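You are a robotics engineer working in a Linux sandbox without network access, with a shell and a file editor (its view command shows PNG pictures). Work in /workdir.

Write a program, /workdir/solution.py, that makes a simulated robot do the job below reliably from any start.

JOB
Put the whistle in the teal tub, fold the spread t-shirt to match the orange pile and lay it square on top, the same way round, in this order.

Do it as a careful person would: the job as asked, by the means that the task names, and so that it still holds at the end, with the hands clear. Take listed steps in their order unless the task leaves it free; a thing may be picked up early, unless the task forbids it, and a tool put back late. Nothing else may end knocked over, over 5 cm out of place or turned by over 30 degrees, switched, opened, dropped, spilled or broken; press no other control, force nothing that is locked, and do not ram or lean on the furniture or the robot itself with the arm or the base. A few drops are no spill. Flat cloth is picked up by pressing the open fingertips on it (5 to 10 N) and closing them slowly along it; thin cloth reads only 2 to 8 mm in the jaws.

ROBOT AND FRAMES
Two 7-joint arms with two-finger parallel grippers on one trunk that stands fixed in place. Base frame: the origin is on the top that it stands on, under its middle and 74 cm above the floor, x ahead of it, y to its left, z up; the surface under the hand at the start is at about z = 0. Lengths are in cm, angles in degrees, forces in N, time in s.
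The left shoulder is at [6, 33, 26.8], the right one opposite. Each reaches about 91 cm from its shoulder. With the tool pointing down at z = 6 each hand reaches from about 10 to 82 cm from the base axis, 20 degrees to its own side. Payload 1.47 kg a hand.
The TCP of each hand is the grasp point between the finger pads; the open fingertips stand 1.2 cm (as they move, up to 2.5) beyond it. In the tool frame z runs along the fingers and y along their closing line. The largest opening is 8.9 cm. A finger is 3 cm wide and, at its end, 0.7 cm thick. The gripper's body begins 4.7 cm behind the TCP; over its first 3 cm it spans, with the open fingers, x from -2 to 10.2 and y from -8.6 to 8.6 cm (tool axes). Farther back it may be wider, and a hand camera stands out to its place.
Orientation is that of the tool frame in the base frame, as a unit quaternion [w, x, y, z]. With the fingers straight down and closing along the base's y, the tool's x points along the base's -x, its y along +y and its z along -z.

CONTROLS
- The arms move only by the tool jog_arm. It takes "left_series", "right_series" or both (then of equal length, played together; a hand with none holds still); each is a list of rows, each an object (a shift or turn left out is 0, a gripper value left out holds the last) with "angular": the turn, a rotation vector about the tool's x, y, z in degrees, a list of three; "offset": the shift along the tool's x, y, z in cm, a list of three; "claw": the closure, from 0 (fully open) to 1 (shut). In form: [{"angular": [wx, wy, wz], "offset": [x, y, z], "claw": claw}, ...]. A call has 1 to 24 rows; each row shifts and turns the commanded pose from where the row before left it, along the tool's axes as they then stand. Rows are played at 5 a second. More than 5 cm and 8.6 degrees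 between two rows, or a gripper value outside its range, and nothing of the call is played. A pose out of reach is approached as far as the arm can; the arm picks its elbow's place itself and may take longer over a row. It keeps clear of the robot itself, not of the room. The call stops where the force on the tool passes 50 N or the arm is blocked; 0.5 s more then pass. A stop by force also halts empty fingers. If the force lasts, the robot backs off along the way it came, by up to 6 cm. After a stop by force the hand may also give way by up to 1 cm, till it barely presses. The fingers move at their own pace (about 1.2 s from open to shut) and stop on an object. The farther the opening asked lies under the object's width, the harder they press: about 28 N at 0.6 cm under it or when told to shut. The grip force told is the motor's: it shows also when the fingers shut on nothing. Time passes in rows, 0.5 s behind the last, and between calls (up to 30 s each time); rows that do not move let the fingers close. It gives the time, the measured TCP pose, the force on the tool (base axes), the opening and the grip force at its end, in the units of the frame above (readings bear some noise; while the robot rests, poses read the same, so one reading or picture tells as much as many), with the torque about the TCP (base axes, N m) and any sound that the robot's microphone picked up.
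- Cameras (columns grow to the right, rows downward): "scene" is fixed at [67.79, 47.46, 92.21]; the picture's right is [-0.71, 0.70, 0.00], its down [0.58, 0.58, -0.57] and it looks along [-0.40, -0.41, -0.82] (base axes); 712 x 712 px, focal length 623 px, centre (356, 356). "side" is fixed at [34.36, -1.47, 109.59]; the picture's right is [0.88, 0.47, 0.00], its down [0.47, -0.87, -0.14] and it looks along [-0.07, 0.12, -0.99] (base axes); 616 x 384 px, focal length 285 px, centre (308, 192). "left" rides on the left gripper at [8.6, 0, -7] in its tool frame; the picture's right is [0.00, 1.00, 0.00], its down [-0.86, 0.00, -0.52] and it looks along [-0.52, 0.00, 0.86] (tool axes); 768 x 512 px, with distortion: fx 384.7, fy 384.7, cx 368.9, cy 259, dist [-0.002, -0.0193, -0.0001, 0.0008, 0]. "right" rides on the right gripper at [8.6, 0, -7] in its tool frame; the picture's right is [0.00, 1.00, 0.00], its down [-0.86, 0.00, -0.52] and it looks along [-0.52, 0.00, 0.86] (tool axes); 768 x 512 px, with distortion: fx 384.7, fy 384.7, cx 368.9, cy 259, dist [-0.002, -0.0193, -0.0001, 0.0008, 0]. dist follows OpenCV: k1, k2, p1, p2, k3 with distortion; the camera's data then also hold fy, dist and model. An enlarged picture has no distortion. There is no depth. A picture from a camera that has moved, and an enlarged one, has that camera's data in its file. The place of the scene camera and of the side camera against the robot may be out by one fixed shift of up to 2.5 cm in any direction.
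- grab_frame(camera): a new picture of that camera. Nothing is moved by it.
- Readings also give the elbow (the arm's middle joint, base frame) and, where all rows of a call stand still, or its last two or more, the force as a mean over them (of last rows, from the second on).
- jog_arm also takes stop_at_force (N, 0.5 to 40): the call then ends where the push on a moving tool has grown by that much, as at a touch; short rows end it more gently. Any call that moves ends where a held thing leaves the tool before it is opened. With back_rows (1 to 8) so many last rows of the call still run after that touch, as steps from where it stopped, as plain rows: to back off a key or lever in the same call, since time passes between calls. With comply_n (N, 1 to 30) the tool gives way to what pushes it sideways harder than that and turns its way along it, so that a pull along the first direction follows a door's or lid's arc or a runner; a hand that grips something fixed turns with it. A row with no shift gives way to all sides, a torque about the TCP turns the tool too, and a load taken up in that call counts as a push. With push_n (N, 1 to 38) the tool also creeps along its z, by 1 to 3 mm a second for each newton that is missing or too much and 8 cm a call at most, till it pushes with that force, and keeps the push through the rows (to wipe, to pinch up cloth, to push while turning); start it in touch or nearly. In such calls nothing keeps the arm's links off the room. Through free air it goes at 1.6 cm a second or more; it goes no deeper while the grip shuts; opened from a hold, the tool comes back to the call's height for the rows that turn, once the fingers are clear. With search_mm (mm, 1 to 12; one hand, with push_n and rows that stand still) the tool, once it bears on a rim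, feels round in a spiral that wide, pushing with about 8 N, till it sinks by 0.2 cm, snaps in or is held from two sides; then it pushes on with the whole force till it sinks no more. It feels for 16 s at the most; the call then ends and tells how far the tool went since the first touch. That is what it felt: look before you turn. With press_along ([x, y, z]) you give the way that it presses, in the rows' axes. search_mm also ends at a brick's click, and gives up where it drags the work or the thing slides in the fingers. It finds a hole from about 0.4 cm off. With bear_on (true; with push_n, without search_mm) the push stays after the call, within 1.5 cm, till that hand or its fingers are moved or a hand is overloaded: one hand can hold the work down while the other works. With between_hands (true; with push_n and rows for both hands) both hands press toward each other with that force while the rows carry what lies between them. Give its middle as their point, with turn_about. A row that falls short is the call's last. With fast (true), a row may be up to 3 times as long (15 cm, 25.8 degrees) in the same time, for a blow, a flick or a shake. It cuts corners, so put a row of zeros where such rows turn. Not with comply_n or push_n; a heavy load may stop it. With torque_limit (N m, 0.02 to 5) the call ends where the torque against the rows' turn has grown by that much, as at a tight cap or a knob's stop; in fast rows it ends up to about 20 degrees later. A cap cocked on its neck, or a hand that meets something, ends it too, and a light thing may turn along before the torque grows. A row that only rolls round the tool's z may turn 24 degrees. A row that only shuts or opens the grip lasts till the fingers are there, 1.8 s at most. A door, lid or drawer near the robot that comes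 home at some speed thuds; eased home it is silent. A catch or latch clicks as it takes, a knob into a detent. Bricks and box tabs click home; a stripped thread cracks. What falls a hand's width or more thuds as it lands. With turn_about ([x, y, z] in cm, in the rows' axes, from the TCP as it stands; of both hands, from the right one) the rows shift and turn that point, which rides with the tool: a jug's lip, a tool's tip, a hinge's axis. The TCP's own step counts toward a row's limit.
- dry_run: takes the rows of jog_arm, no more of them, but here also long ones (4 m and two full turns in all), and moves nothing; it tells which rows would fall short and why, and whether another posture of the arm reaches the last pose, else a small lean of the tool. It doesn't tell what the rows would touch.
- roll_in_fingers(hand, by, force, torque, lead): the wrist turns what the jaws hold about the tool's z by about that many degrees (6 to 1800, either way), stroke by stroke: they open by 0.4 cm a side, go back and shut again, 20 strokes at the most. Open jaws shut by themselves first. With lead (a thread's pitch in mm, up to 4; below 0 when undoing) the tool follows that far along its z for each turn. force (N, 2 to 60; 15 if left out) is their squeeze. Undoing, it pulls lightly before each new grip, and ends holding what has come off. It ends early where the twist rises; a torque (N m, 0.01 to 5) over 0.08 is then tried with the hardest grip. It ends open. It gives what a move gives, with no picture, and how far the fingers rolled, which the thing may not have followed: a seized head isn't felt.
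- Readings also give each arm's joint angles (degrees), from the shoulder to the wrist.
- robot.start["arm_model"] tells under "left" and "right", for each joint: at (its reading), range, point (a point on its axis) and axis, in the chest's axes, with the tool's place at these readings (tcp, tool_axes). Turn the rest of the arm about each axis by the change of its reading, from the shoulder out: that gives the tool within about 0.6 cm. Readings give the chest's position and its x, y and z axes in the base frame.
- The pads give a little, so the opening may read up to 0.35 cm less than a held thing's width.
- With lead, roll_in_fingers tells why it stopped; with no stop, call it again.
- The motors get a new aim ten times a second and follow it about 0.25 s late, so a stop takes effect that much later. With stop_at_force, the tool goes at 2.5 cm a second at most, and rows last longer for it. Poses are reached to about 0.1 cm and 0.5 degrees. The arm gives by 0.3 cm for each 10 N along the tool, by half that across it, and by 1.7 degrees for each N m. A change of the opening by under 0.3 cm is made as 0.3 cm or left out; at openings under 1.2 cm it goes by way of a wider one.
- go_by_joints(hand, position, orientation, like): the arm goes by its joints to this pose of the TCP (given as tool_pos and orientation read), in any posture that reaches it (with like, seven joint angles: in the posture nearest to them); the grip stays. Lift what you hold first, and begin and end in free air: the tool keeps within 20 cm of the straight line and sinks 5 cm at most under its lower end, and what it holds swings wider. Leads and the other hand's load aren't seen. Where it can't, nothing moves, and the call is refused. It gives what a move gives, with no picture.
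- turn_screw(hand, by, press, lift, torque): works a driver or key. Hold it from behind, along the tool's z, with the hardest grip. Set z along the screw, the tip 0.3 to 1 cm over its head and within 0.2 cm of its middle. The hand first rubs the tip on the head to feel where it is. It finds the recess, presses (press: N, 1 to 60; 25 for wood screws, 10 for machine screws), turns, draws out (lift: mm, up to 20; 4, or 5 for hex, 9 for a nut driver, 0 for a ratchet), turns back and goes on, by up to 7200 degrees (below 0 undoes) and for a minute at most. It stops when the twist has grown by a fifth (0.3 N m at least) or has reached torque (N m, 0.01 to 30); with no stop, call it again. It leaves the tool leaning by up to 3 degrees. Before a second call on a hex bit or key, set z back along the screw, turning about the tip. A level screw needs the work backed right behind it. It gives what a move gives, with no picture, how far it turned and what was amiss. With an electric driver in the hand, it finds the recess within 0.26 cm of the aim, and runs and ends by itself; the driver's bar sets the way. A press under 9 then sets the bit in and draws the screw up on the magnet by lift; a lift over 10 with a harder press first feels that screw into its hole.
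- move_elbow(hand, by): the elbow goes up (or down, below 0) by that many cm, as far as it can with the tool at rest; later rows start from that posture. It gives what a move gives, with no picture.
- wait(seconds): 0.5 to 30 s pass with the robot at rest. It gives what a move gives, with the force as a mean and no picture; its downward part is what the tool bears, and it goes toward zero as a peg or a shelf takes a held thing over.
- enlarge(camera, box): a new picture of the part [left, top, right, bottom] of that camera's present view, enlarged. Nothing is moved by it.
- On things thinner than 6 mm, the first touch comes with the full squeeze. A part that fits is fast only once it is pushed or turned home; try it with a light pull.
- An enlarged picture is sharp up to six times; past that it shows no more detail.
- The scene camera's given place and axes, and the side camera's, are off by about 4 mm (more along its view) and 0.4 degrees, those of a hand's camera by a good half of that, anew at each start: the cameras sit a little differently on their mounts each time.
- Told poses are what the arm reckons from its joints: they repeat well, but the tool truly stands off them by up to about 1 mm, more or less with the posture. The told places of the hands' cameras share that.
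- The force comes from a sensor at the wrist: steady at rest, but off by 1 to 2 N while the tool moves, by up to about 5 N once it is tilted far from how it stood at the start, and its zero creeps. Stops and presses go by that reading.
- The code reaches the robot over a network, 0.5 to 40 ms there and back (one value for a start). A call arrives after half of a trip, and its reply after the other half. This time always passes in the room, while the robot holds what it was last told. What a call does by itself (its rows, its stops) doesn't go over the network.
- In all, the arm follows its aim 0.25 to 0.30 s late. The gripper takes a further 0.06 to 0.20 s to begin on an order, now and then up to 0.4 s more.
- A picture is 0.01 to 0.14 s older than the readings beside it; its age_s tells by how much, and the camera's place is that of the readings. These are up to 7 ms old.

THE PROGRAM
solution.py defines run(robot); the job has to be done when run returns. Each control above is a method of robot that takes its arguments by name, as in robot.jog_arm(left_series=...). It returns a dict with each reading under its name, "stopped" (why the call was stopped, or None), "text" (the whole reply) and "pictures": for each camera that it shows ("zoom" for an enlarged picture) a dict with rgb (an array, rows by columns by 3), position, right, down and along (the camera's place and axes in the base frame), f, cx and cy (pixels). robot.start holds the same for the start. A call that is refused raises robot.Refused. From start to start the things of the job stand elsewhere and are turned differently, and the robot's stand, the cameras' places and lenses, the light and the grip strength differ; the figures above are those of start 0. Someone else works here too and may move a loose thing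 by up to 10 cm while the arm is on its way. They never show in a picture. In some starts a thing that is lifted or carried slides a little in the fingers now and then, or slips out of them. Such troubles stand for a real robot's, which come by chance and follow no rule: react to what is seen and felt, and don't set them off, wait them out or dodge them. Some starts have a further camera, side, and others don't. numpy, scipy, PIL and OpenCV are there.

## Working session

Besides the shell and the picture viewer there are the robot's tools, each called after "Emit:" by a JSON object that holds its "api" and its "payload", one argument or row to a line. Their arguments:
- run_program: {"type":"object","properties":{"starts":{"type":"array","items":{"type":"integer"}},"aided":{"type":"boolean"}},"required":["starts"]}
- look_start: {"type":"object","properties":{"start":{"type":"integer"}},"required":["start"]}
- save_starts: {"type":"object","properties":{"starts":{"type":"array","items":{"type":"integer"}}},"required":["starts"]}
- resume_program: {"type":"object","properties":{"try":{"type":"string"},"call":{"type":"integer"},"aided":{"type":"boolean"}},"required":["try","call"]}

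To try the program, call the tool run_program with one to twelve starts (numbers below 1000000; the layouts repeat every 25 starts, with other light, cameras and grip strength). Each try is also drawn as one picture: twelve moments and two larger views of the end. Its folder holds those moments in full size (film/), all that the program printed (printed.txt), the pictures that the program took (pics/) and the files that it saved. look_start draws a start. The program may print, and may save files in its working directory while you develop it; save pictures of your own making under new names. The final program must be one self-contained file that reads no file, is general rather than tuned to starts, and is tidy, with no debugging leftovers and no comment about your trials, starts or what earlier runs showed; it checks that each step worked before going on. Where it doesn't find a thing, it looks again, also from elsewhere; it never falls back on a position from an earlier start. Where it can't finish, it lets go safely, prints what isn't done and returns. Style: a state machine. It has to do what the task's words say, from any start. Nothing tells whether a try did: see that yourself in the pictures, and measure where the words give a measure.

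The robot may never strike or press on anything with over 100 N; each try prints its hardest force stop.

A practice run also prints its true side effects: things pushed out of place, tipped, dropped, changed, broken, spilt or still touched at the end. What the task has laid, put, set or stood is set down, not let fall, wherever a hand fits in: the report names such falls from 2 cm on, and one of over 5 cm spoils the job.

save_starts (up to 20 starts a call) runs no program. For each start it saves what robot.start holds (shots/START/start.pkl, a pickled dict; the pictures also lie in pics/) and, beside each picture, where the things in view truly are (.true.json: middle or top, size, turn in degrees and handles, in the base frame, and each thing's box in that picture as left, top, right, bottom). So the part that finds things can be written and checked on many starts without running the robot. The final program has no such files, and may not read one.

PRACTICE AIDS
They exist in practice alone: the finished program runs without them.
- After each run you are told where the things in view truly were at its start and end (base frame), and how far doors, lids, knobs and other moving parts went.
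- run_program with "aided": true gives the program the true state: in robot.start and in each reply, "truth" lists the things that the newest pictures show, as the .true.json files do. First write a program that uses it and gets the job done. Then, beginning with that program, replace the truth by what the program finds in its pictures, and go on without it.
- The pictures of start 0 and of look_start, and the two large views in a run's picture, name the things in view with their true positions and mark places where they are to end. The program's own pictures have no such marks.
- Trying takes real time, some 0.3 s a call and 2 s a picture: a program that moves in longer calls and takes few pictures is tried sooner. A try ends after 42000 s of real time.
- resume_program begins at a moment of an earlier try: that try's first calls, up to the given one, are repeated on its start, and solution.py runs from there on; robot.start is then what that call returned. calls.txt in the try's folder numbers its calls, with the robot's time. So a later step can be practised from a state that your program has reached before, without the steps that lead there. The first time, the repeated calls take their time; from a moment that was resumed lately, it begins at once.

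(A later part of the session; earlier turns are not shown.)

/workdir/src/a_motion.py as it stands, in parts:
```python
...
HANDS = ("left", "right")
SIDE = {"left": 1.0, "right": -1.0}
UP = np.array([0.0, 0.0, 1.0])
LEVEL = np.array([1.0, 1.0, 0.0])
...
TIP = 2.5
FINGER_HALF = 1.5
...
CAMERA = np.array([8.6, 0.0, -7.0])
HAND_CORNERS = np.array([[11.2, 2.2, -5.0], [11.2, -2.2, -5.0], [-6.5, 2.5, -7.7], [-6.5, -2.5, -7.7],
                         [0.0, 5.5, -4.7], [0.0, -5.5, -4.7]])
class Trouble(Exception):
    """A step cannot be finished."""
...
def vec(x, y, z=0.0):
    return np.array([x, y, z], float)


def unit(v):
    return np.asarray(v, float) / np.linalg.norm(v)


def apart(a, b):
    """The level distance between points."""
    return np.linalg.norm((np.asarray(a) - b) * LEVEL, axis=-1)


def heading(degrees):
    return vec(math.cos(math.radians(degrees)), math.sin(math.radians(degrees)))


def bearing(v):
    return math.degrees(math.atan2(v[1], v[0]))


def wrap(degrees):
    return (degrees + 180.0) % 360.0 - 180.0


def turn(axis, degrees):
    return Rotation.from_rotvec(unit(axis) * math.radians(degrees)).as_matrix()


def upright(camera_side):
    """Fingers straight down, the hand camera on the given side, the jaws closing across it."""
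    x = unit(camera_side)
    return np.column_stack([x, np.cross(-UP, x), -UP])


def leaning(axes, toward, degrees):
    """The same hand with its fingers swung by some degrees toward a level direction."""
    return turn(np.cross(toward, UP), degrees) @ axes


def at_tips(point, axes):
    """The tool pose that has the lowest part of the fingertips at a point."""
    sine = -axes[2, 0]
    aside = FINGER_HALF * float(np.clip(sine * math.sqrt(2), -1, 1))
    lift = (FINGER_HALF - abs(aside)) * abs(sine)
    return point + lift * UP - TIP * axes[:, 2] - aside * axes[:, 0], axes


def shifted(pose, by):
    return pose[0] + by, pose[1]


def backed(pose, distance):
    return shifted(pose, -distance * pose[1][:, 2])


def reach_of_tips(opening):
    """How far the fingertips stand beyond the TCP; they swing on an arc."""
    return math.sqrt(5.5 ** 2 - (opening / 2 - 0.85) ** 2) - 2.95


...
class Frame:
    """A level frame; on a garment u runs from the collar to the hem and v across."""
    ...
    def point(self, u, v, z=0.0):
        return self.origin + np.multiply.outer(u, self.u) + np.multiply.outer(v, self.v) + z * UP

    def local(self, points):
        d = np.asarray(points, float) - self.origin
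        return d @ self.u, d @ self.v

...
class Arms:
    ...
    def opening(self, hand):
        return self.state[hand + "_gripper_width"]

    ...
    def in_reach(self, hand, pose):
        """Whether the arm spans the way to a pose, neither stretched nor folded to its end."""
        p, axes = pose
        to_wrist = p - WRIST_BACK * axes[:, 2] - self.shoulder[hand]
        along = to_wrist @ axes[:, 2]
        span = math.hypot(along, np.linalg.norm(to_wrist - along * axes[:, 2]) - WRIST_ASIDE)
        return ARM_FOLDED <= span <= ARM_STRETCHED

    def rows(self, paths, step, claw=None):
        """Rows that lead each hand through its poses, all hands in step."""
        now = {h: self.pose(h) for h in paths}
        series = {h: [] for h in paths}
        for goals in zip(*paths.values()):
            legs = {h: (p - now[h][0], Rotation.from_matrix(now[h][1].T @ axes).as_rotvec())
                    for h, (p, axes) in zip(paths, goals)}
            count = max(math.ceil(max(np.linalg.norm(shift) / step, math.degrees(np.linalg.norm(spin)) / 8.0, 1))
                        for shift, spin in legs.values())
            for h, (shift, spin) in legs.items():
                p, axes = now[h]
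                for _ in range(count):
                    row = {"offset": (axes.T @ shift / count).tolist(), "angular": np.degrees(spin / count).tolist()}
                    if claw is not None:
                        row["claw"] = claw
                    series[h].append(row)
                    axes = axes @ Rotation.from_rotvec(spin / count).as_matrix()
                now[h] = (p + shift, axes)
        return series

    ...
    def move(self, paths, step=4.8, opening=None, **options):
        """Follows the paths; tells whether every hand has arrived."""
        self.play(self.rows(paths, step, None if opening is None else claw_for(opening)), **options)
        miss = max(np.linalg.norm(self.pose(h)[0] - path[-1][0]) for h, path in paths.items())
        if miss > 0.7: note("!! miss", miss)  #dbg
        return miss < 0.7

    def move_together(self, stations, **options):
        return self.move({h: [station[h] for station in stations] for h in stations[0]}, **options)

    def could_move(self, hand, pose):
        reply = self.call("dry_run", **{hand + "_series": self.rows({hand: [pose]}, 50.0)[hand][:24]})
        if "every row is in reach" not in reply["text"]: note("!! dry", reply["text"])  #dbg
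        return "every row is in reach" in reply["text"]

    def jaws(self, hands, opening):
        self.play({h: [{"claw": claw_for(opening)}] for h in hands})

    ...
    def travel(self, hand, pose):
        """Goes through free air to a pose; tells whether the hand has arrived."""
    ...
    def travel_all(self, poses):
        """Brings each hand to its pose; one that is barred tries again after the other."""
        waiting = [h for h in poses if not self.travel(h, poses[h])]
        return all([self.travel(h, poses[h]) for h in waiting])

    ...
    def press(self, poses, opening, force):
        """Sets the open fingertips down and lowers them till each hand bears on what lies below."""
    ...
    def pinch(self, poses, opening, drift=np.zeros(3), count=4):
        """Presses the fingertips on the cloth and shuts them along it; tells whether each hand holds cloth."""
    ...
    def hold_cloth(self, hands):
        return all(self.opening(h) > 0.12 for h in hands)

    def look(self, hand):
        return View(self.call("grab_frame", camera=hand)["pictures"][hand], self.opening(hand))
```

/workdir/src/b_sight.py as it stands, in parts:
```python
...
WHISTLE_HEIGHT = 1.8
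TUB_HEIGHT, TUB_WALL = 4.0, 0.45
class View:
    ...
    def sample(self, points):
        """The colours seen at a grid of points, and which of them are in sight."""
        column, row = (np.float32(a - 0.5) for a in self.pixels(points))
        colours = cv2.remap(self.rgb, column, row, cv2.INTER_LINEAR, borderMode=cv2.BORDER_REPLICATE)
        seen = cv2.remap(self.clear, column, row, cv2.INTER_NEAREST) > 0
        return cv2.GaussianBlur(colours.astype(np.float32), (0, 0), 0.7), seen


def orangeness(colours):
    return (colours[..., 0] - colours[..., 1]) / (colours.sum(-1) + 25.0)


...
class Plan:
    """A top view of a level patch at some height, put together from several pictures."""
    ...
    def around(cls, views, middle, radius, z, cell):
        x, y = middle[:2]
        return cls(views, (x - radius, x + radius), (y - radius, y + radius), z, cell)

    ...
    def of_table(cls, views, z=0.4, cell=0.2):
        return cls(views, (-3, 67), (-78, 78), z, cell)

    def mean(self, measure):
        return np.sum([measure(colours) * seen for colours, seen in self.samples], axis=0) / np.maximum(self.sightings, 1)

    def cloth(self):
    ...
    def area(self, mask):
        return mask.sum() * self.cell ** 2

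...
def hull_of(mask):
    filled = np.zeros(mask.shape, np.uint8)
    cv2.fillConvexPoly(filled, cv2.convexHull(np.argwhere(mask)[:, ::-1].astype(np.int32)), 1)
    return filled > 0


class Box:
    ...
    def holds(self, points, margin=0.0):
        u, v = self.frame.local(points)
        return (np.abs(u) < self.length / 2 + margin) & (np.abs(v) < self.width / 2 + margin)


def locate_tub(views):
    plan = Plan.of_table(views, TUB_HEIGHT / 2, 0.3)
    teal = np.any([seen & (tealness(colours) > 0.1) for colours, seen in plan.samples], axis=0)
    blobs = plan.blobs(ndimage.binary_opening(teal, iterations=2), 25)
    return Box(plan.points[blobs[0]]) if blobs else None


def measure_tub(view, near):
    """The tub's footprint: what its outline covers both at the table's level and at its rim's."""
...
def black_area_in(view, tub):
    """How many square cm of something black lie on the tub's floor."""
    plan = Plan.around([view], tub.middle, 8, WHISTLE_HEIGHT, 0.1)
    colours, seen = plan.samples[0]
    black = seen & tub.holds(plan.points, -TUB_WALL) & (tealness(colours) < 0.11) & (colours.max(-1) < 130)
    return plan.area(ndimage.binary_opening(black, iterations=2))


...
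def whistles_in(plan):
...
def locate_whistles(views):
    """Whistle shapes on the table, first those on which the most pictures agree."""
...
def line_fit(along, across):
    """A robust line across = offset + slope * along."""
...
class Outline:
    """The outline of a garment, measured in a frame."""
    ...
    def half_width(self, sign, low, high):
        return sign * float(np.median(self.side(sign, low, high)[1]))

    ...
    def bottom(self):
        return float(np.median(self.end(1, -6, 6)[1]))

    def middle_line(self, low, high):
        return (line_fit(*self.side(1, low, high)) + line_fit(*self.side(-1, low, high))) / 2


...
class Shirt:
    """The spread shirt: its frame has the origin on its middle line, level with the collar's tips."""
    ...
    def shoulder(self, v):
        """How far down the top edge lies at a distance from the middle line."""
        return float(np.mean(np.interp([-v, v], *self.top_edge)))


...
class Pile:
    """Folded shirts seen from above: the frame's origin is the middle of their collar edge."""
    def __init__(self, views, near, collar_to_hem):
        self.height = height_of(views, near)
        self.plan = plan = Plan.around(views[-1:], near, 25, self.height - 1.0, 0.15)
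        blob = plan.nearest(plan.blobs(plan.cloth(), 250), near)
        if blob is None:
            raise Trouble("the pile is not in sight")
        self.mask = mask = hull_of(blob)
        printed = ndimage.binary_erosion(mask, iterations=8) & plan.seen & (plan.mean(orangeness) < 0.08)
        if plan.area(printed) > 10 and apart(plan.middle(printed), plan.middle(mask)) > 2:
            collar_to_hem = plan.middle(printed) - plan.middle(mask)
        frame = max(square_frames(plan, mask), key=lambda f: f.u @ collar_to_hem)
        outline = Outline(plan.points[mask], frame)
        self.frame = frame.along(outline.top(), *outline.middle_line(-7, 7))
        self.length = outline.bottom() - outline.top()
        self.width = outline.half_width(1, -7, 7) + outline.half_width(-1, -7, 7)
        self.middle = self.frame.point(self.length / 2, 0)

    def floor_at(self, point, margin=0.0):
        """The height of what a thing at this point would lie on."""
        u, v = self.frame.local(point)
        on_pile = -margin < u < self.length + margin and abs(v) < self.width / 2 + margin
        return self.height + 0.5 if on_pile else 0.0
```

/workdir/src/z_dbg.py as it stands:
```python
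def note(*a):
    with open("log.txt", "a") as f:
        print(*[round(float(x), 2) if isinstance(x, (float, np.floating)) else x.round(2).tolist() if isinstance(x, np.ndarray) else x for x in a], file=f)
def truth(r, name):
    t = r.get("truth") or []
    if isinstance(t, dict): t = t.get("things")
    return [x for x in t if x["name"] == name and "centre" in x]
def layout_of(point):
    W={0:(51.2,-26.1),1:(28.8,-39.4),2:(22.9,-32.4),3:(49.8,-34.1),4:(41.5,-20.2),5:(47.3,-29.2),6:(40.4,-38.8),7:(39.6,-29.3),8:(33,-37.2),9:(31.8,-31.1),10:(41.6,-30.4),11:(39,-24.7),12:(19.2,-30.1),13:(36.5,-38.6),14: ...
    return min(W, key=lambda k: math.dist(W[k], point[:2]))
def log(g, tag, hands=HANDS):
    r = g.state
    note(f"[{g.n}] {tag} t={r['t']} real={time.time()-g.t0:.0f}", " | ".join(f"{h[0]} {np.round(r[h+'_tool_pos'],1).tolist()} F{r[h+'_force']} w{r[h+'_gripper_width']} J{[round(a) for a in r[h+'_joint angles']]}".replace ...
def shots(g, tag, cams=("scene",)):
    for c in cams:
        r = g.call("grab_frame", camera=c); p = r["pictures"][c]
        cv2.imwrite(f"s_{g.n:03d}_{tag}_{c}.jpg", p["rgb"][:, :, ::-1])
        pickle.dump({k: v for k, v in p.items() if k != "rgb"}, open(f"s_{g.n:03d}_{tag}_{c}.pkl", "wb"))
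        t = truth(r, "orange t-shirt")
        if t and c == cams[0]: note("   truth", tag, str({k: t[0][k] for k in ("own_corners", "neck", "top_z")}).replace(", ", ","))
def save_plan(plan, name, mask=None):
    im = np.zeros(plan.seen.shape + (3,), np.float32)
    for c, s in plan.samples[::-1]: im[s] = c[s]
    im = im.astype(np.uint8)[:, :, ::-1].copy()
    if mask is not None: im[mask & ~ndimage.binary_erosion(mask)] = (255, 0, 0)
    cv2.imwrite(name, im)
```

```bash
cd /workdir; cat > src/c_job.py <<'E'


# ---------------------------------------------------------------- the job

HOVER = 11.0
WHISTLE_OPENING = 4.0
WHISTLE_OUTLINE = np.array([[-2.0, 0.0], [-1.0, 1.1], [-1.0, -1.1], [0.8, 1.1], [0.8, -1.1], [3.4, 0.5], [3.4, -0.5]])
FINGER_CORNERS = np.array([[x, side * y, z] for x in (-FINGER_HALF, FINGER_HALF) for side in (1, -1)
                           for y, z in [(2.2, TIP)] + [(2.65, z) for z in np.arange(0.25, -2.5, -0.5)]])
SURVEY_SPOTS = ((38.0, 23.0), (40.0, 44.0), (46.0, 13.0))

NEAREST_PINCH = 10.0
END_INSET = 2.4
SIDE_OPENING = 3.2
FOLD_INSET = 0.75
SIDE_LIFT = (2.3, 0.5)
SIDE_PULL = (0.7, 1.2)
STRIP_OPENING = 4.5
STRIP_INSET = 3.2
INNER_TILTS = ((40, 0), (45, 5), (50, 10), (58, 20))
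MOST_VISITS = 8


class State(Enum):
    SURVEY = auto()
    FIND_WHISTLE = auto()
    PICK_WHISTLE = auto()
    PASS_WHISTLE = auto()
    PUT_IN_TUB = auto()
    CHECK_TUB = auto()
    MEASURE_SHIRT = auto()
    SLIDE_SHIRT = auto()
    FOLD_SIDE = auto()
    PINCH_STRIP = auto()
    CARRY_STRIP = auto()
    LAY_ON_PILE = auto()
    CHECK_STACK = auto()
    DONE = auto()


class Job:
    """One method for each state; each returns the state that follows."""

    def __init__(self, robot):
        self.arms = Arms(robot)
        self.undone = ["the whistle is not in the tub", "the t-shirt is not folded onto the pile"]
        self.outer = self.inner = None
        self.table = self.cloth = self.pile = self.tub = None
        self.whistle = self.held = None
        self.ruled_out = []
        self.shirt = self.frame = self.strip_half = None
        self.folded = []
        self.laying = None

    def run(self):
        state, visits = State.SURVEY, dict.fromkeys(State, 0)
        try:
            while state is not State.DONE:
                visits[state] += 1
                log(self.arms, state.name)  #dbg
                if state.name == STOP_AT: return  #dbg
                if visits[state] > MOST_VISITS:
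                    raise Trouble(f"{state.name} does not succeed")
                state = getattr(self, state.name.lower())()
                if SKIP_WHISTLE and state is State.FIND_WHISTLE: state = State.MEASURE_SHIRT  #dbg
        except (Trouble, self.arms.robot.Refused) as trouble:
            self.let_go()
            print(f"Not done: {'; '.join(self.undone)} ({trouble}).")

    def let_go(self):
        """Sets down what the hands hold and draws them clear."""
        arms = self.arms
        holding = [h for h in HANDS if 0.12 < arms.opening(h) < 2.6 and arms.state[h + "_grip_force"] > 5]
        if holding:
            sink = min(arms.pose(h)[0][2] for h in holding) - TIP - 1.0
            arms.move({h: [shifted(arms.pose(h), -max(sink, 0.1) * UP)] for h in holding}, stop_at_force=4)
            arms.jaws(holding, 3.2)
        arms.rise(HANDS, 22)

    # ---- looking

    def look_over_table(self, spot=SURVEY_SPOTS[0]):
        axes = leaning(upright(vec(1, 0)), vec(1, 0), 22)
        self.arms.rise(HANDS, 12)
        if not self.arms.travel_all({h: (vec(spot[0], SIDE[h] * spot[1], 45), axes) for h in HANDS}):
            raise Trouble("the hands cannot get above the table")
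        if max(self.arms.opening(h) for h in HANDS) > 0.5:
            self.arms.jaws(HANDS, 0)
        return [self.arms.look(h) for h in HANDS]

    def look_at_cloth(self, views):
        """Keeps the top view and the spread shirt's mask; returns the masks of other cloth."""
        self.table = Plan.of_table(views)
        blobs = self.table.blobs(self.table.cloth(), 200)
        if not blobs:
            raise Trouble("no cloth is in sight")
        self.cloth = blobs[0]
        save_plan(self.table, f"plan_{self.arms.n:03d}.jpg", self.cloth)  #dbg
        return blobs[1:]

    def measure_pile(self, near, collar_to_hem):
        outward = self.arms.outward(self.outer, near)
        axes = leaning(upright(outward), outward, 18)
        above = (near * LEVEL + 46 * UP - axes @ CAMERA, axes)
        if not self.arms.travel(self.outer, shifted(above, 9 * SIDE[self.outer] * axes[:, 1])):
            raise Trouble("the hand cannot get above the pile")
        views = [self.arms.look(self.outer)]
        self.arms.move({self.outer: [above]})
        pile = Pile(views + [self.arms.look(self.outer)], near, collar_to_hem)
        note("pile", pile.frame.origin, pile.frame.degrees, pile.length, pile.width, pile.height)  #dbg
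        return pile

    def park(self, hand):
        return self.arms.travel(hand, (vec(26, SIDE[hand] * 52, 45), upright(heading(SIDE[hand] * 45))))

    def survey(self):
        views = []
        for spot in SURVEY_SPOTS:
            views += self.look_over_table(spot)
            piles, self.tub = self.look_at_cloth(views), locate_tub(views)
            if piles and self.tub:
                near = self.table.middle(piles[0])
                self.outer, self.inner = HANDS if near[1] > 0 else HANDS[::-1]
                self.pile = self.measure_pile(near, Shirt(self.table, self.cloth).frame.u)
                return State.FIND_WHISTLE
        raise Trouble("the pile or the tub is not in sight")

    # ---- the whistle

    def find_whistle(self):
        doubtful = []
        for spot in SURVEY_SPOTS:
            views = self.look_over_table(spot)
            self.tub = locate_tub(views) or self.tub
            for whistle in locate_whistles(views):
                note("sighted", whistle.barrel, bearing(whistle.mouth))  #dbg
                at_foot = min(apart(whistle.barrel, self.arms.shoulder[h]) for h in HANDS) < 9
                failures = sum(apart(whistle.barrel, point) < 3 for point in self.ruled_out)
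                if not (at_foot or failures or self.tub.holds(whistle.barrel, 3.0)):
                    self.whistle = whistle
                    return State.PICK_WHISTLE
                doubtful.append((failures + at_foot, whistle))
        if not doubtful:
            raise Trouble("the whistle is not in sight")
        self.whistle = min(doubtful, key=lambda entry: entry[0])[1]
        return State.PICK_WHISTLE

    def grasp_pose(self, whistle, twist, lean):
        """The jaws close across the barrel; the hand leans about their closing line, so both tips stay level."""
        camera_side = turn(UP, twist) @ whistle.mouth
        height = self.pile.floor_at(whistle.barrel) + (0.75 if whistle.by_cloth else 0.45)
        return at_tips(whistle.barrel + 0.3 * whistle.mouth + height * UP, leaning(upright(camera_side), camera_side, lean))

    def ways_to_grasp(self, hand):
        """Twists and leans with which a hand reaches the whistle, the plainest first."""
        ways = []
        for twist in (0, 20, -20, 180, 200, 160):
            for lean in (0, 15, -15, 30, 45)[:3 if hand == self.outer else 5]:
                pose = self.grasp_pose(self.whistle, twist, lean)
                if self.arms.in_reach(hand, pose) and self.arms.in_reach(hand, hovering(pose)):
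                    cost = abs(lean) + 0.6 * abs(wrap(2 * twist)) / 2 + 0.1 * self.arms.wrist_roll(hand, pose)
                    ways.append((cost, twist, lean))
        return [way[1:] for way in sorted(ways)]

    def hover_over_whistle(self):
        """Brings a hand over the whistle, the tub's own if it can; returns it with its twist and lean."""
        by_other_arm = apart(self.whistle.barrel, self.arms.shoulder[self.inner]) < 20
        for hand, other in [(self.outer, self.inner), (self.inner, self.outer)][int(by_other_arm):]:
            ways = self.ways_to_grasp(hand)[:6]
            if ways and self.park(other):
                for way in ways:
                    pose = self.grasp_pose(self.whistle, *way)
                    if self.arms.travel(hand, hovering(pose)) and self.arms.could_move(hand, pose):
                        return hand, way
        return None, None

    def pick_whistle(self):
        arms, expected = self.arms, self.whistle
        hand, way = self.hover_over_whistle()
        sightings = []
        if hand:
            arms.jaws([hand], WHISTLE_OPENING)
            height = self.pile.floor_at(expected.barrel) + WHISTLE_HEIGHT / 2
            sightings = whistles_in(Plan.around([arms.look(hand)], expected.barrel, 14, height, 0.1))
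        if not sightings:
            self.ruled_out.append(expected.barrel)
            return State.FIND_WHISTLE
        self.whistle = whistle = min(sightings, key=lambda w: apart(w.barrel, expected.barrel))
        note("close", hand, way, whistle.barrel, bearing(whistle.mouth), whistle.by_cloth)  #dbg
        pose = self.grasp_pose(whistle, *way)
        if apart(whistle.barrel, expected.barrel) > 3 or whistle.mouth @ expected.mouth < 0.9:
            return State.PICK_WHISTLE
        if arms.move({hand: [backed(pose, 3.0)]}) and arms.move({hand: [pose]}, step=0.6, stop_at_force=6):
            arms.jaws([hand], 0)
        log(arms, "grasp", [hand])  #dbg
        if not 1.7 < arms.opening(hand) < 3.2:
            arms.jaws([hand], WHISTLE_OPENING)
            arms.move({hand: [hovering(pose)]})
            return State.FIND_WHISTLE
        p, axes = arms.pose(hand)
        outline = Frame(whistle.barrel, bearing(whistle.mouth))
        floor = self.pile.floor_at(whistle.barrel)
        points = np.vstack([outline.point(*WHISTLE_OUTLINE.T, floor + z) for z in (0.0, WHISTLE_HEIGHT)])
        self.held = ((points - p) @ axes, way[1])
        arms.move({hand: [hovering(pose)]})
        if not self.holds_whistle(hand):
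            return State.FIND_WHISTLE
        return State.PUT_IN_TUB if hand == self.outer else State.PASS_WHISTLE

    def holds_whistle(self, hand):
        return self.arms.opening(hand) > 0.4

    def set_whistle_down(self, hand, pose):
        """Lowers the whistle till it touches and lets go; tells whether it has come down to the pose."""
        arms, above = self.arms, shifted(pose, 5.5 * UP)
        arms.move({hand: [above]})
        arms.move({hand: [shifted(pose, -0.8 * UP)]}, step=0.5, stop_at_force=4)
        log(arms, "down", [hand]); note("  aimed", pose[0])  #dbg
        arrived = arms.pose(hand)[0][2] < pose[0][2] + 1.5
        if arrived:
            arms.jaws([hand], max(arms.opening(hand), 2.2) + 0.9)
        arms.move({hand: [above, hovering(pose)]})
        return arrived

    def pass_whistle(self):
        """Lays the whistle on bare table where the tub's hand reaches it."""
        arms, table = self.arms, self.table
        bare = table.seen & (ndimage.distance_transform_edt(~table.cloth()) * table.cell > 6)
        spans = np.array([apart(table.points, arms.shoulder[h]) for h in HANDS])
        x = table.points[..., 0]
        free = bare & ~self.tub.holds(table.points, 10) & (spans.min(0) > 27) & (20 < x) & (x < 55)
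        if not free.any():
            raise Trouble("there is no room to pass the whistle on")
        spot = table.points[free][np.argmin(spans.max(0)[free])] * LEVEL
        along = arms.outward(self.outer, spot)
        poses = [at_tips(spot + 0.5 * UP, leaning(upright(d), d, self.held[1])) for d in (along, -along, np.cross(UP, along))]
        for pose in poses:
            if arms.in_reach(self.inner, pose) and arms.travel(self.inner, hovering(pose)):
                if self.holds_whistle(self.inner) and not self.set_whistle_down(self.inner, pose):
                    continue
            if not self.holds_whistle(self.inner) or arms.opening(self.inner) > 2.7:
                self.ruled_out = []
                return State.FIND_WHISTLE
        raise Trouble("the whistle cannot be passed on")

    def poses_in_tub(self):
        """Poses that have the whistle on the tub's floor and the hand clear of its walls, the roomiest first."""
        arms, tub, options = self.arms, self.tub, []
        outward = arms.outward(self.outer, tub.middle)
        for lean in (0, 8, 14, 19, 24, 30):
            for degrees in range(0, 360, 15):
                axes = leaning(upright(heading(tub.frame.degrees + degrees)), -outward, lean)
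                parts = np.vstack([self.held[0], FINGER_CORNERS]) @ axes.T
                z = TUB_WALL - parts[:, 2].min()
                u, v = Frame((0, 0), tub.frame.degrees).local(parts[parts[:, 2] + z < TUB_HEIGHT + 0.2])
                room = min(tub.length - np.ptp(u), tub.width - np.ptp(v)) / 2 - TUB_WALL
                pose = (tub.frame.point(-(u.max() + u.min()) / 2, -(v.max() + v.min()) / 2, z), axes)
                corners = pose[0] + HAND_CORNERS @ axes.T
                clear = corners[:, 2].min() > 5.5 and apart(corners, arms.shoulder[self.outer]).min() > 9
                if clear and arms.in_reach(self.outer, pose):
                    options.append((0.015 * lean + 0.002 * arms.wrist_roll(self.outer, pose) - min(room, 1.0), pose, lean, degrees, room))
        note("tub options", [(o[2], o[3], round(o[4], 2)) for o in sorted(options, key=lambda o: o[0])[:4]])  #dbg
        return [option[1] for option in sorted(options, key=lambda option: option[0])]

    def put_in_tub(self):
        arms, hand = self.arms, self.outer
        for pose in self.poses_in_tub()[:10]:
            arrived = arms.travel(hand, hovering(pose, 13))
            if not self.holds_whistle(hand):
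                return State.FIND_WHISTLE
            if arrived and arms.could_move(hand, pose):
                break
        else:
            raise Trouble("the hand cannot get into the tub")
        view, expected = arms.look(hand), self.tub
        self.tub = measure_tub(view, expected.middle) or locate_tub([view]) or expected
        note("tub", self.tub.middle, self.tub.frame.degrees, self.tub.length, self.tub.width)  #dbg
        near = [p for p in self.poses_in_tub() if np.trace(p[1].T @ pose[1]) > 2.85]
        if apart(self.tub.middle, expected.middle) > 2.5 or not near or not self.set_whistle_down(hand, near[0]):
            return State.PUT_IN_TUB
        return State.CHECK_TUB

    def check_tub(self):
        for rise in (0, 10):
            self.arms.move({self.outer: [backed(self.arms.pose(self.outer), rise + 2)]})
            view = self.arms.look(self.outer)
            tub = measure_tub(view, self.tub.middle)
            if tub: note("black in tub", black_area_in(view, tub))  #dbg
            if tub and black_area_in(view, tub) > 2.0:
                self.undone.pop(0)
                return State.MEASURE_SHIRT
        return State.FIND_WHISTLE

    # ---- the shirt

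    def fold_line(self):
        """How far from the shirt's middle line its sides are folded."""
        return self.pile.width / 2 - FOLD_INSET

    def fold_ends(self):
        """Where along a fold line the hands pinch, the nearer place first."""
        ends = (self.shirt.shoulder(self.fold_line()) + END_INSET, self.shirt.length - END_INSET)
        return ends if self.frame.u[0] > 0 else ends[::-1]

    def folding_place(self):
        """Where the strip is to lie: straight ahead of the robot, as far as the first fold can draw it there."""
        frame, length = self.frame, self.shirt.length
        middle = frame.point(length / 2, 0)
        y = middle[1] - math.copysign(np.clip(abs(middle[1]), 1.5, 10), middle[1])
        x = np.clip(middle[0], 9.5 + length / 2, 11 + length / 2)
        return Frame(Frame((x, y), 0 if frame.u[0] > 0 else 180).point(-length / 2, 0), 0 if frame.u[0] > 0 else 180)

    def measure_shirt(self):
        self.look_at_cloth(self.look_over_table())
        if not self.folded:
            self.shirt = Shirt(self.table, self.cloth)
            self.frame = self.shirt.frame
            note("shirt", self.frame.origin, self.frame.degrees, self.shirt.length, self.shirt.half_body, self.shirt.half_span)  #dbg
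            if self.frame.u @ self.pile.frame.u < 0.5:
                raise Trouble("the t-shirt lies turned too far from the pile")
            too_near = self.frame.point(self.fold_ends()[0], 0)[0] < NEAREST_PINCH
            return State.SLIDE_SHIRT if too_near else State.FOLD_SIDE
        for _ in range(2):
            outline = Outline(self.table.points[self.cloth], self.frame)
            hem = outline.bottom()
            top = hem - self.shirt.length
            if len(self.folded) == 1:
                side = self.folded[0]
                line = line_fit(*outline.side(-side, hem - 25, hem - 2)) + [side * self.shirt.half_body, 0]
            else:
                line = outline.middle_line(top + 6, hem - 2)
            self.frame = self.frame.along(top, *line)
        outline = Outline(self.table.points[self.cloth], self.frame)
        edges = [outline.half_width(side, 6, self.shirt.length - 2) for side in self.folded]
        note("folded", self.frame.origin, self.frame.degrees, "top", outline.top(), [outline.side(s, 4, self.shirt.length - 1)[1][::12].round(1).tolist() for s in self.folded])  #dbg
        if max(abs(edge - self.fold_line()) for edge in edges) > 4:
            raise Trouble("a side of the t-shirt has not folded under")
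        self.strip_half = np.mean(edges)
        return State.FOLD_SIDE if len(self.folded) == 1 else State.PINCH_STRIP

    def lies_as_seen(self, hand):
        """Whether the cloth below a hand still lies where it was measured."""
        colours, seen = self.arms.look(hand).sample(self.table.points)
        below = seen & (apart(self.table.points, self.arms.pose(hand)[0]) < 14)
        bare = below & ~ndimage.binary_dilation(self.cloth, iterations=6) & (orangeness(colours) > 0.15)
        bare &= ~self.pile.covers(self.table.points, 5.0)
        rim = below & ndimage.binary_erosion(self.cloth, iterations=6) & ~ndimage.binary_erosion(self.cloth, iterations=14)
        wrong = self.table.area(bare) + self.table.area(rim & (orangeness(colours) < 0.08))
        note("  lies as seen", hand, self.table.area(below), self.table.area(bare), wrong)  #dbg
        return wrong < 25

    def slide_shirt(self):
        """Presses on the far end and draws the shirt away from the robot's stand."""
        arms, u = self.arms, self.fold_ends()[1] - 2 * math.copysign(1, self.frame.u[0])
        ahead = self.frame.u * math.copysign(1, self.frame.u[0])
        poses = {h: at_tips(self.frame.point(u, 0, 0.2) + 10 * SIDE[h] * np.cross(UP, ahead), upright(ahead)) for h in HANDS}
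        shift = vec(NEAREST_PINCH + 3 - self.frame.point(self.fold_ends()[0], 0)[0], 0)
        arms.move({h: [shifted(poses[h], 12 * UP), shifted(poses[h], 3 * UP)] for h in HANDS}, opening=1.5)
        if arms.press(poses, 1.5, 5.0):
            arms.move({h: [shifted(arms.pose(h), shift)] for h in HANDS}, step=1.5)
        arms.rise(HANDS, 16)
        return State.MEASURE_SHIRT

    def fold_side(self):
        """Lifts one fold line till the side hangs free, then lays the body out again over it."""
        arms, frame, count = self.arms, self.frame, len(self.folded)
        target = frame if count else self.folding_place()
        middle = frame.point(self.shirt.length / 2, 0)
        side = -self.folded[0] if count else -math.copysign(1, middle[1] * frame.v[1])
        far = "left" if side * frame.v[1] > 0 else "right"
        ahead = math.copysign(1, frame.u[0])
        u = {h: self.fold_ends()[h == far] for h in HANDS}

        def station(place, v, z, stretch=0.0):
            return {h: at_tips(place.point(u[h] + ahead * stretch * (0.5 if h == far else -0.5), side * v, z),
                               upright(ahead * place.u)) for h in HANDS}
        line, half_bite = self.fold_line(), SIDE_OPENING / 2
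        if not arms.move_together([station(frame, line, 14)], opening=SIDE_OPENING) or not self.lies_as_seen(far):
            return State.MEASURE_SHIRT
        arms.move_together([station(frame, line, 3)])
        if not arms.pinch(station(frame, line, 0.2), SIDE_OPENING, -side * frame.v * (half_bite - 0.2)):
            arms.jaws(HANDS, SIDE_OPENING)
            return State.MEASURE_SHIRT
        log(arms, "side pinch")  #dbg
        lift = self.shirt.half_span - line - half_bite + SIDE_LIFT[count]
        end = line - half_bite + SIDE_PULL[count]
        arms.move_together([station(frame, line - half_bite - 1.5, 3, 0.4), station(target, end - lift + 1, lift, 0.4),
                            station(target, end - 1, 1.8, 0.4), station(target, end, 1.3, 0.4)], step=3.0)
        log(arms, "side laid")  #dbg
        arms.jaws(HANDS, 2.0)
        arms.move_together([station(target, end + 0.7, 4), station(target, end + 0.7, 14)])
        self.frame = target
        self.folded.append(side)
        return State.MEASURE_SHIRT

    def strip_station(self, frame, u, z, tilt=INNER_TILTS[0], stretch=0.3):
        """Both hands across a garment; the inner one leans, to clear the other and to reach farther."""
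        across = frame.v * math.copysign(1, SIDE[self.outer] * frame.v[1])
        aside = (self.strip_half - STRIP_INSET + stretch / 2) * across
        inner_axes = turn(UP, -SIDE[self.outer] * tilt[1]) @ leaning(upright(across), across, tilt[0])
        return {self.outer: at_tips(frame.point(u, 0, z) + aside, upright(across)),
                self.inner: at_tips(frame.point(u, 0, z) - aside, inner_axes)}

    def doubled_length(self):
        return self.shirt.length / 2 + 0.7

    def pinch_strip(self):
        arms, u = self.arms, self.doubled_length()
        above = self.strip_station(self.frame, u, 14, stretch=0)
        if not arms.travel_all(above):
            raise Trouble("the hands cannot get above the t-shirt")
        arms.jaws(HANDS, STRIP_OPENING)
        if not self.lies_as_seen(self.outer):
            return State.MEASURE_SHIRT
        arms.move_together([self.strip_station(self.frame, u, 4, stretch=0)])
        if not arms.pinch(self.strip_station(self.frame, u, 0.4, stretch=0), STRIP_OPENING):
            arms.jaws(HANDS, STRIP_OPENING)
            return State.MEASURE_SHIRT
        log(arms, "strip pinch"); shots(arms, "pinch")  #dbg
        hang = u - STRIP_OPENING / 2
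        arms.move_together([self.strip_station(self.frame, u - 1, 3), self.strip_station(self.frame, u - 10, hang + 2),
                            self.strip_station(self.frame, u - 10, self.pile.top + hang + 4)], step=3.0)
        return State.CARRY_STRIP

    def plan_laying(self):
        """The place nearest to the pile where both hands can lay the shirt, with the inner hand's tilt there."""
        arms, pile = self.arms, self.pile
        end = pile.length - STRIP_OPENING / 2 + 0.45
        pull = unit((self.strip_station(pile.frame, end, 0)[self.outer][0] - pile.middle) * LEVEL)
        for short in np.arange(0, 30, 0.25):
            place = Frame(pile.frame.origin - short * pull, pile.frame.degrees)
            for tilt in INNER_TILTS:
                pose = self.strip_station(place, end, pile.top + 1.8, tilt)[self.inner]
                if arms.in_reach(self.inner, pose) and arms.passes_other_arm(self.inner, pose):
                    note("laying", short, tilt, pull)  #dbg
                    return place, end, tilt
        raise Trouble("the pile is out of reach")

    def carry_strip(self):
        arms, hang = self.arms, self.doubled_length() - STRIP_OPENING / 2
        self.laying = place, end, _ = self.plan_laying()
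        arms.move_together([self.strip_station(place, end - hang - 4, self.pile.top + hang + 3)], step=3.5)
        shots(arms, "over")  #dbg
        if not arms.hold_cloth(HANDS):
            raise Trouble("the t-shirt has slipped from the fingers")
        moved = self.pile.follow(arms.look(self.outer))
        return State.CARRY_STRIP if moved else State.LAY_ON_PILE

    def lay_on_pile(self):
        arms, pile = self.arms, self.pile
        place, end, tilt = self.laying
        halfway = np.mean([INNER_TILTS[0], tilt], axis=0)
        arms.move_together([self.strip_station(place, end - 11.5, pile.top + 13, halfway),
                            self.strip_station(place, end - 1, pile.top + 2.2, tilt),
                            self.strip_station(place, end, pile.top + 1.8, tilt)], step=2.5)
        log(arms, "laid"); shots(arms, "laid")  #dbg
        self.leave_cloth(self.inner)
        if apart(place.origin, pile.frame.origin) > 0.1:
            arms.move({self.outer: [self.strip_station(pile.frame, end, pile.top + 1.8)[self.outer]]}, step=1.2)
        self.leave_cloth(self.outer)
        return State.CHECK_STACK

    def leave_cloth(self, hand):
        self.arms.jaws([hand], 2.2)
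        pose = self.arms.pose(hand)
        self.arms.move({hand: [shifted(backed(pose, 3), UP), shifted(backed(pose, 10), 5 * UP)]})

    def check_stack(self):
        if not self.park(self.inner):
            raise Trouble("the hand cannot get clear of the pile")
        stack = self.measure_pile(self.pile.middle, self.pile.frame.u)
        final_shots(self, stack)  #dbg
        u, v = self.pile.frame.local(stack.outline)
        overhang = max(-u.min(), u.max() - self.pile.length, np.abs(v).max() - self.pile.width / 2)
        note("stack", stack.height - self.pile.height, -u.min(), u.max() - self.pile.length, v.min() + self.pile.width / 2, v.max() - self.pile.width / 2)  #dbg
        if stack.height < self.pile.height + 0.3 or overhang > 3.0:
            raise Trouble("it does not lie square on the pile")
        self.undone.pop()
        return State.DONE


def run(robot):
    setup(robot)  #dbg
    Job(robot).run()
E
python3 - <<'E'
s=open('src/a_motion.py').read()
s=s.replace('''def reach_of_tips(opening):''','''def hovering(pose, height=11.0):
    """The pose drawn back along its fingers till it is so much higher."""
    return backed(pose, height / -pose[1][2, 2])


def reach_of_tips(opening):''')
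s=s.replace('''    def rows(self, paths''','''    def wrist_roll(self, hand, pose):
        """How far the wrist has to roll from its middle position, where the camera points outward."""
        return abs(wrap(bearing(np.cross(pose[1][:, 1] * LEVEL, -UP)) - bearing(self.outward(hand, pose[0]))))

    def passes_other_arm(self, hand, pose):
        """Whether the arm, stretched out to a pose, stays clear of the other arm's foot."""
        way = (pose[0] - self.shoulder[hand]) * LEVEL
        foot = self.shoulder[HANDS[hand == "left"]]
        share = np.clip((foot - self.shoulder[hand]) @ way / (way @ way), 0, 1)
        return apart(self.shoulder[hand] + share * way, foot) > 14.0

    def rows(self, paths''')
s=s.replace('''        p, axes = pose
        x, y, z, w = Rotation''','''        p, axes = pose
        now = self.pose(hand)
        if np.linalg.norm(now[0] - p) < 0.3 and np.trace(now[1].T @ axes) > 2.999:
            return True
        x, y, z, w = Rotation''')
open('src/a_motion.py','w').write(s)
s=open('src/b_sight.py').read()
s=s.replace('''        self.plan = plan = Plan.around(views[-1:]''','''        self.top = self.height + 0.5
        plan = Plan.around(views[-1:]''')
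s=s.replace("self.mask = mask = hull_of(blob)","mask = hull_of(blob)\n        self.outline = plan.points[blob & ~ndimage.binary_erosion(blob)]")
s=s[:s.index('    def floor_at')]+'''    def covers(self, points, margin=0.0):
        u, v = self.frame.local(points)
        return (-margin < u) & (u < self.length + margin) & (np.abs(v) < self.width / 2 + margin)

    def floor_at(self, point):
        """The height of what a thing at this point would lie on."""
        return self.top if self.covers(point) else 0.0

    def follow(self, view):
        """Finds the pile again by its far end and sides; tells whether it has been moved."""
        plan = Plan.around([view], self.middle, 26, self.height - 1.0, 0.15)
        blobs = plan.blobs(plan.cloth() & (self.frame.local(plan.points)[0] > 4), 120)
        save_plan(plan, "follow.jpg", blobs[0] if blobs else None)  #dbg
        if not blobs:
            return False
        points, frame = plan.points[blobs[0]], Frame(plan.middle(blobs[0]), self.frame.degrees)
        for _ in range(2):
            outline = Outline(points, frame)
            end = outline.bottom()
            frame = frame.along(end - self.length, *outline.middle_line(end - 11, end - 2))
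        middle = frame.point(self.length / 2, 0)
        note("follow", middle - self.middle, frame.degrees - self.frame.degrees)  #dbg
        if apart(middle, self.middle) < 2.0:
            return False
        self.frame, self.middle = frame, middle
        return True
'''
open('src/b_sight.py','w').write(s)
s=open('src/c_job.py').read().replace("HOVER = 11.0\n","")
open('src/c_job.py','w').write(s)
s=open('src/z_dbg.py').read()
s+='''def setup(robot):
    L=None
    if VAR:
        ws=truth(robot.start,"whistle")
        L=layout_of(ws[0]["centre"]); globals().update(VAR.get(L,{})); note("layout",L,VAR.get(L))
def final_shots(job, stack):
    g=job.arms; P=job.pile; h=job.outer
    pickle.dump(dict(origin=P.frame.origin,deg=P.frame.degrees,length=P.length,width=P.width,top=P.top,stack=stack.height),open("pile.pkl","wb"))
    shots(g,"top",(h,"scene"))
    if not LOOKS: return
    across=P.frame.v*math.copysign(1,SIDE[h]*P.frame.v[1])
    for tag,d,dist,z in (("near",P.frame.u,8,30),("a",across,27,17),("b",-across,27,17)):
        c=P.middle+5*UP; cam=P.middle-d*dist+z*UP
        pitch=math.degrees(math.atan2(dist,z-5))
        A=leaning(upright(-d),d,pitch-31+12)
        if g.travel(h,(cam-A@CAMERA,A)): shots(g,tag,(h,))
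'''
open('src/z_dbg.py','w').write(s)
E
cat > tools/build.py <<'E'
"""build.py final | build.py dbg 'python config text'"""
import sys,re
parts=[open(f'/workdir/src/{n}.py').read() for n in ('a_motion','b_sight','c_job')]
text=''.join(parts)
if sys.argv[1]=='final':
    text=''.join(l for l in text.splitlines(True) if not l.rstrip().endswith('#dbg'))
else:
    text+=open('/workdir/src/z_dbg.py').read()+"\nSTOP_AT=None; SKIP_WHISTLE=False; VAR={}; LOOKS=True\n"+(sys.argv[2] if len(sys.argv)>2 else '')+"\n"
compile(text,'solution.py','exec')
open('/workdir/solution.py','w').write(text)
print(len(text.splitlines()),'lines')
E
python3 tools/build.py dbg 'STOP_AT="MEASURE_SHIRT"'; python3 -m pyflakes solution.py 2>&1 | head
```

```text
1161 lines
python3.13: No module named pyflakes
```

```bash
cd /workdir; python3 - <<'E'
s=open('src/c_job.py').read()
old=s[s.index("            if arms.in_reach(self.inner, pose) and arms.travel(self.inner, hovering(pose)):"):s.index('        raise Trouble("the whistle cannot be passed on")')]
s=s.replace(old,'''            arrived = arms.in_reach(self.inner, pose) and arms.travel(self.inner, hovering(pose))
            if not self.holds_whistle(self.inner) or (arrived and self.set_whistle_down(self.inner, pose)):
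                self.ruled_out = []
                return State.FIND_WHISTLE
''')
s=s.replace("[:3 if hand == self.outer else 5]","[:4 if hand == self.outer else 5]")
s=s.replace("9 * SIDE[self.outer] * axes[:, 1]","-9 * SIDE[self.outer] * axes[:, 1]")
s=s.replace('''            if not self.holds_whistle(hand):
                return State.FIND_WHISTLE
            if arrived and''','''            if not self.holds_whistle(hand):
                return State.CHECK_TUB if apart(arms.pose(hand)[0], self.tub.middle) < 12 else State.FIND_WHISTLE
            if arrived and''')
open('src/c_job.py','w').write(s)
E
python3 tools/build.py dbg 'STOP_AT="MEASURE_SHIRT"'
```

```text
1159 lines
```

Emit:
{"api": "run_program", "payload": {
  "starts": [101,112,116,119,122,124]
}}

```text
start 101: the program ran to its end; ended at 40 s after 30 calls; force stops 0; side effects: none; picture: runs/008_start101/film.png
truly, at the start (base frame, cm): whistle middle [28.8, -39.4, 0.9], turned -95.0 degrees; teal tub top [23.4, 35.2, 0.4], turned 95.0 degrees; orange t-shirt middle [36.6, -8.7, 0.2], its own corners (two of the hem, then the upper outer ends) [[63.7, -25.2, 0.2], [61.3, 11.2, 0.3], [22.1, 17.9, 0.3], [25.8, -36.9, 0.3]], the middle of its top edge [14.2, -10.1, 0.2], 100% lying open; folded orange t-shirt middle [45.5, 35.3, 3.1], turned 91.0 degrees; folded orange t-shirt middle [44.7, 34.8, 1.0], turned 89.0 degrees; teal tub middle [23.4, 35.2, 2.0], turned 95.0 degrees
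truly, at the end (base frame, cm): whistle middle [22.4, 34.9, 1.3], turned 3.0 degrees; teal tub top [23.4, 35.2, 0.4], turned 95.0 degrees; orange t-shirt middle [36.6, -8.7, 0.2], its own corners (two of the hem, then the upper outer ends) [[63.7, -25.2, 0.2], [61.3, 11.2, 0.3], [22.1, 17.9, 0.3], [25.8, -36.9, 0.3]], the middle of its top edge [14.2, -10.1, 0.2], 100% lying open; teal tub middle [23.4, 35.2, 2.0], turned 95.0 degrees; folded orange t-shirt middle [45.5, 35.3, 3.1], turned 91.0 degrees; folded orange t-shirt middle [44.7, 34.8, 1.0], turned 89.0 degrees

start 112: the program ran to its end; ended at 77 s after 54 calls; force stops 0; side effects: none; picture: runs/008_start112/film.png
truly, at the start (base frame, cm): whistle middle [19.2, -30.1, 0.9], turned -56.0 degrees; teal tub top [19.5, 38.6, 0.4], turned 107.0 degrees; orange t-shirt middle [36.8, 1.6, 0.2], its own corners (two of the hem, then the upper outer ends) [[63.7, -15.3, 0.2], [61.8, 21.2, 0.3], [22.8, 28.4, 0.3], [25.5, -26.4, 0.3]], the middle of its top edge [14.4, 0.5, 0.2], 100% lying open; teal tub middle [19.5, 38.6, 2.0], turned 107.0 degrees; folded orange t-shirt middle [45.5, 45.3, 3.1], turned 91.0 degrees; folded orange t-shirt middle [44.7, 44.8, 1.0], turned 89.0 degrees
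truly, at the end (base frame, cm): whistle middle [19.0, 38.0, 1.3], turned 113.0 degrees; teal tub top [19.6, 38.7, 0.4], turned 107.0 degrees; orange t-shirt middle [36.8, 1.6, 0.2], its own corners (two of the hem, then the upper outer ends) [[63.7, -15.3, 0.2], [61.8, 21.2, 0.3], [22.8, 28.4, 0.3], [25.5, -26.4, 0.3]], the middle of its top edge [14.4, 0.5, 0.2], 100% lying open; teal tub middle [19.6, 38.7, 2.0], turned 107.0 degrees; folded orange t-shirt middle [45.5, 45.3, 3.1], turned 91.0 degrees; folded orange t-shirt middle [44.7, 44.8, 1.0], turned 89.0 degrees

start 116: the program ran to its end; ended at 41 s after 31 calls; force stops 0; side effects: none; picture: runs/008_start116/film.png
truly, at the start (base frame, cm): whistle middle [37.8, 27.3, 0.9], turned -134.0 degrees; teal tub top [39.6, -58.1, 0.4], turned -77.0 degrees; orange t-shirt middle [31.4, -6.7, 0.2], its own corners (two of the hem, then the upper outer ends) [[5.1, 11.1, 0.2], [5.7, -25.3, 0.3], [44.5, -33.9, 0.3], [43.6, 21.0, 0.3]], the middle of its top edge [53.8, -6.3, 0.2], 100% lying open; teal tub middle [39.6, -58.1, 2.0], turned -77.0 degrees; folded orange t-shirt middle [14.5, -55.3, 3.1], turned -89.0 degrees; folded orange t-shirt middle [15.4, -54.8, 1.0], turned -91.0 degrees
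truly, at the end (base frame, cm): whistle middle [40.2, -58.7, 1.3], turned 112.0 degrees; teal tub top [39.6, -58.1, 0.4], turned -77.0 degrees; orange t-shirt middle [31.4, -6.7, 0.2], its own corners (two of the hem, then the upper outer ends) [[5.1, 11.1, 0.2], [5.7, -25.3, 0.3], [44.5, -33.9, 0.3], [43.6, 21.0, 0.3]], the middle of its top edge [53.8, -6.3, 0.2], 100% lying open; teal tub middle [39.6, -58.1, 2.0], turned -77.0 degrees; folded orange t-shirt middle [14.5, -55.3, 3.1], turned -89.0 degrees; folded orange t-shirt middle [15.4, -54.8, 1.0], turned -91.0 degrees

start 119: the program ran to its end; ended at 79 s after 65 calls; force stops 0; side effects: none; picture: runs/008_start119/film.png
truly, at the start (base frame, cm): whistle middle [48.3, -39.6, 0.9], turned 171.0 degrees; teal tub top [21.4, 48.5, 0.4], turned 70.0 degrees; orange t-shirt middle [33.4, -0.8, 0.2], its own corners (two of the hem, then the upper outer ends) [[58.9, -19.7, 0.2], [59.8, 16.8, 0.3], [21.4, 27.0, 0.3], [20.0, -27.9, 0.3]], the middle of its top edge [11.0, -0.2, 0.2], 100% lying open; folded orange t-shirt middle [45.5, 45.3, 3.1], turned 91.0 degrees
truly, at the end (base frame, cm): whistle middle [21.2, 49.3, 1.3], turned -109.0 degrees; teal tub top [21.7, 48.7, 0.4], turned 70.0 degrees; orange t-shirt middle [33.4, -0.8, 0.2], its own corners (two of the hem, then the upper outer ends) [[58.9, -19.7, 0.2], [59.8, 16.8, 0.3], [21.4, 27.0, 0.3], [20.0, -27.9, 0.3]], the middle of its top edge [11.0, -0.2, 0.2], 100% lying open; teal tub middle [21.7, 48.7, 2.0], turned 70.0 degrees; folded orange t-shirt middle [45.5, 45.3, 3.1], turned 91.0 degrees; folded orange t-shirt middle [44.7, 44.8, 1.0], turned 89.0 degrees

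start 122: the program ran to its end; ended at 66 s after 49 calls; force stops 0; side effects: none; picture: runs/008_start122/film.png
truly, at the start (base frame, cm): whistle middle [21.5, -28.8, 0.9], turned -116.0 degrees; teal tub top [21.0, 49.7, 0.4], turned 104.0 degrees; orange t-shirt middle [33.4, 5.7, 0.2], its own corners (two of the hem, then the upper outer ends) [[60.3, -11.2, 0.2], [58.4, 25.3, 0.3], [19.4, 32.5, 0.3], [22.1, -22.3, 0.3]], the middle of its top edge [11.0, 4.6, 0.2], 100% lying open; folded orange t-shirt middle [45.5, 55.3, 3.1], turned 91.0 degrees; folded orange t-shirt middle [44.7, 54.8, 1.0], turned 89.0 degrees; teal tub middle [21.0, 49.7, 2.0], turned 104.0 degrees
truly, at the end (base frame, cm): whistle middle [20.6, 48.9, 1.3], turned 42.0 degrees; teal tub top [21.1, 49.8, 0.4], turned 104.0 degrees; orange t-shirt middle [33.4, 5.7, 0.2], its own corners (two of the hem, then the upper outer ends) [[60.3, -11.2, 0.2], [58.4, 25.3, 0.3], [19.4, 32.5, 0.3], [22.1, -22.3, 0.3]], the middle of its top edge [11.0, 4.6, 0.2], 100% lying open; teal tub middle [21.1, 49.8, 2.0], turned 104.0 degrees; folded orange t-shirt middle [45.5, 55.3, 3.1], turned 91.0 degrees; folded orange t-shirt middle [44.7, 54.8, 1.0], turned 89.0 degrees

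start 124: the program ran to its end; ended at 65 s after 49 calls; force stops 0; side effects: none; picture: runs/008_start124/film.png
truly, at the start (base frame, cm): whistle middle [11.9, -18.5, 0.9], turned -73.0 degrees; teal tub top [13.7, 54.1, 0.4], turned 60.0 degrees; orange t-shirt middle [33.6, 9.0, 0.2], its own corners (two of the hem, then the upper outer ends) [[58.7, -10.3, 0.2], [60.3, 26.1, 0.3], [22.1, 37.0, 0.3], [19.7, -17.8, 0.3]], the middle of its top edge [11.2, 10.0, 0.2], 100% lying open; folded orange t-shirt middle [45.5, 55.3, 3.1], turned 91.0 degrees; folded orange t-shirt middle [44.7, 54.8, 1.0], turned 89.0 degrees; teal tub middle [13.7, 54.1, 2.0], turned 60.0 degrees
truly, at the end (base frame, cm): whistle middle [13.8, 53.5, 1.3], turned 74.0 degrees; teal tub top [13.7, 54.1, 0.4], turned 61.0 degrees; orange t-shirt middle [33.6, 9.0, 0.2], its own corners (two of the hem, then the upper outer ends) [[58.7, -10.3, 0.2], [60.3, 26.1, 0.3], [22.1, 37.0, 0.3], [19.7, -17.8, 0.3]], the middle of its top edge [11.2, 10.0, 0.2], 100% lying open; teal tub middle [13.7, 54.1, 2.0], turned 61.0 degrees; folded orange t-shirt middle [45.5, 55.3, 3.1], turned 91.0 degrees; folded orange t-shirt middle [44.7, 54.8, 1.0], turned 89.0 degrees
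```

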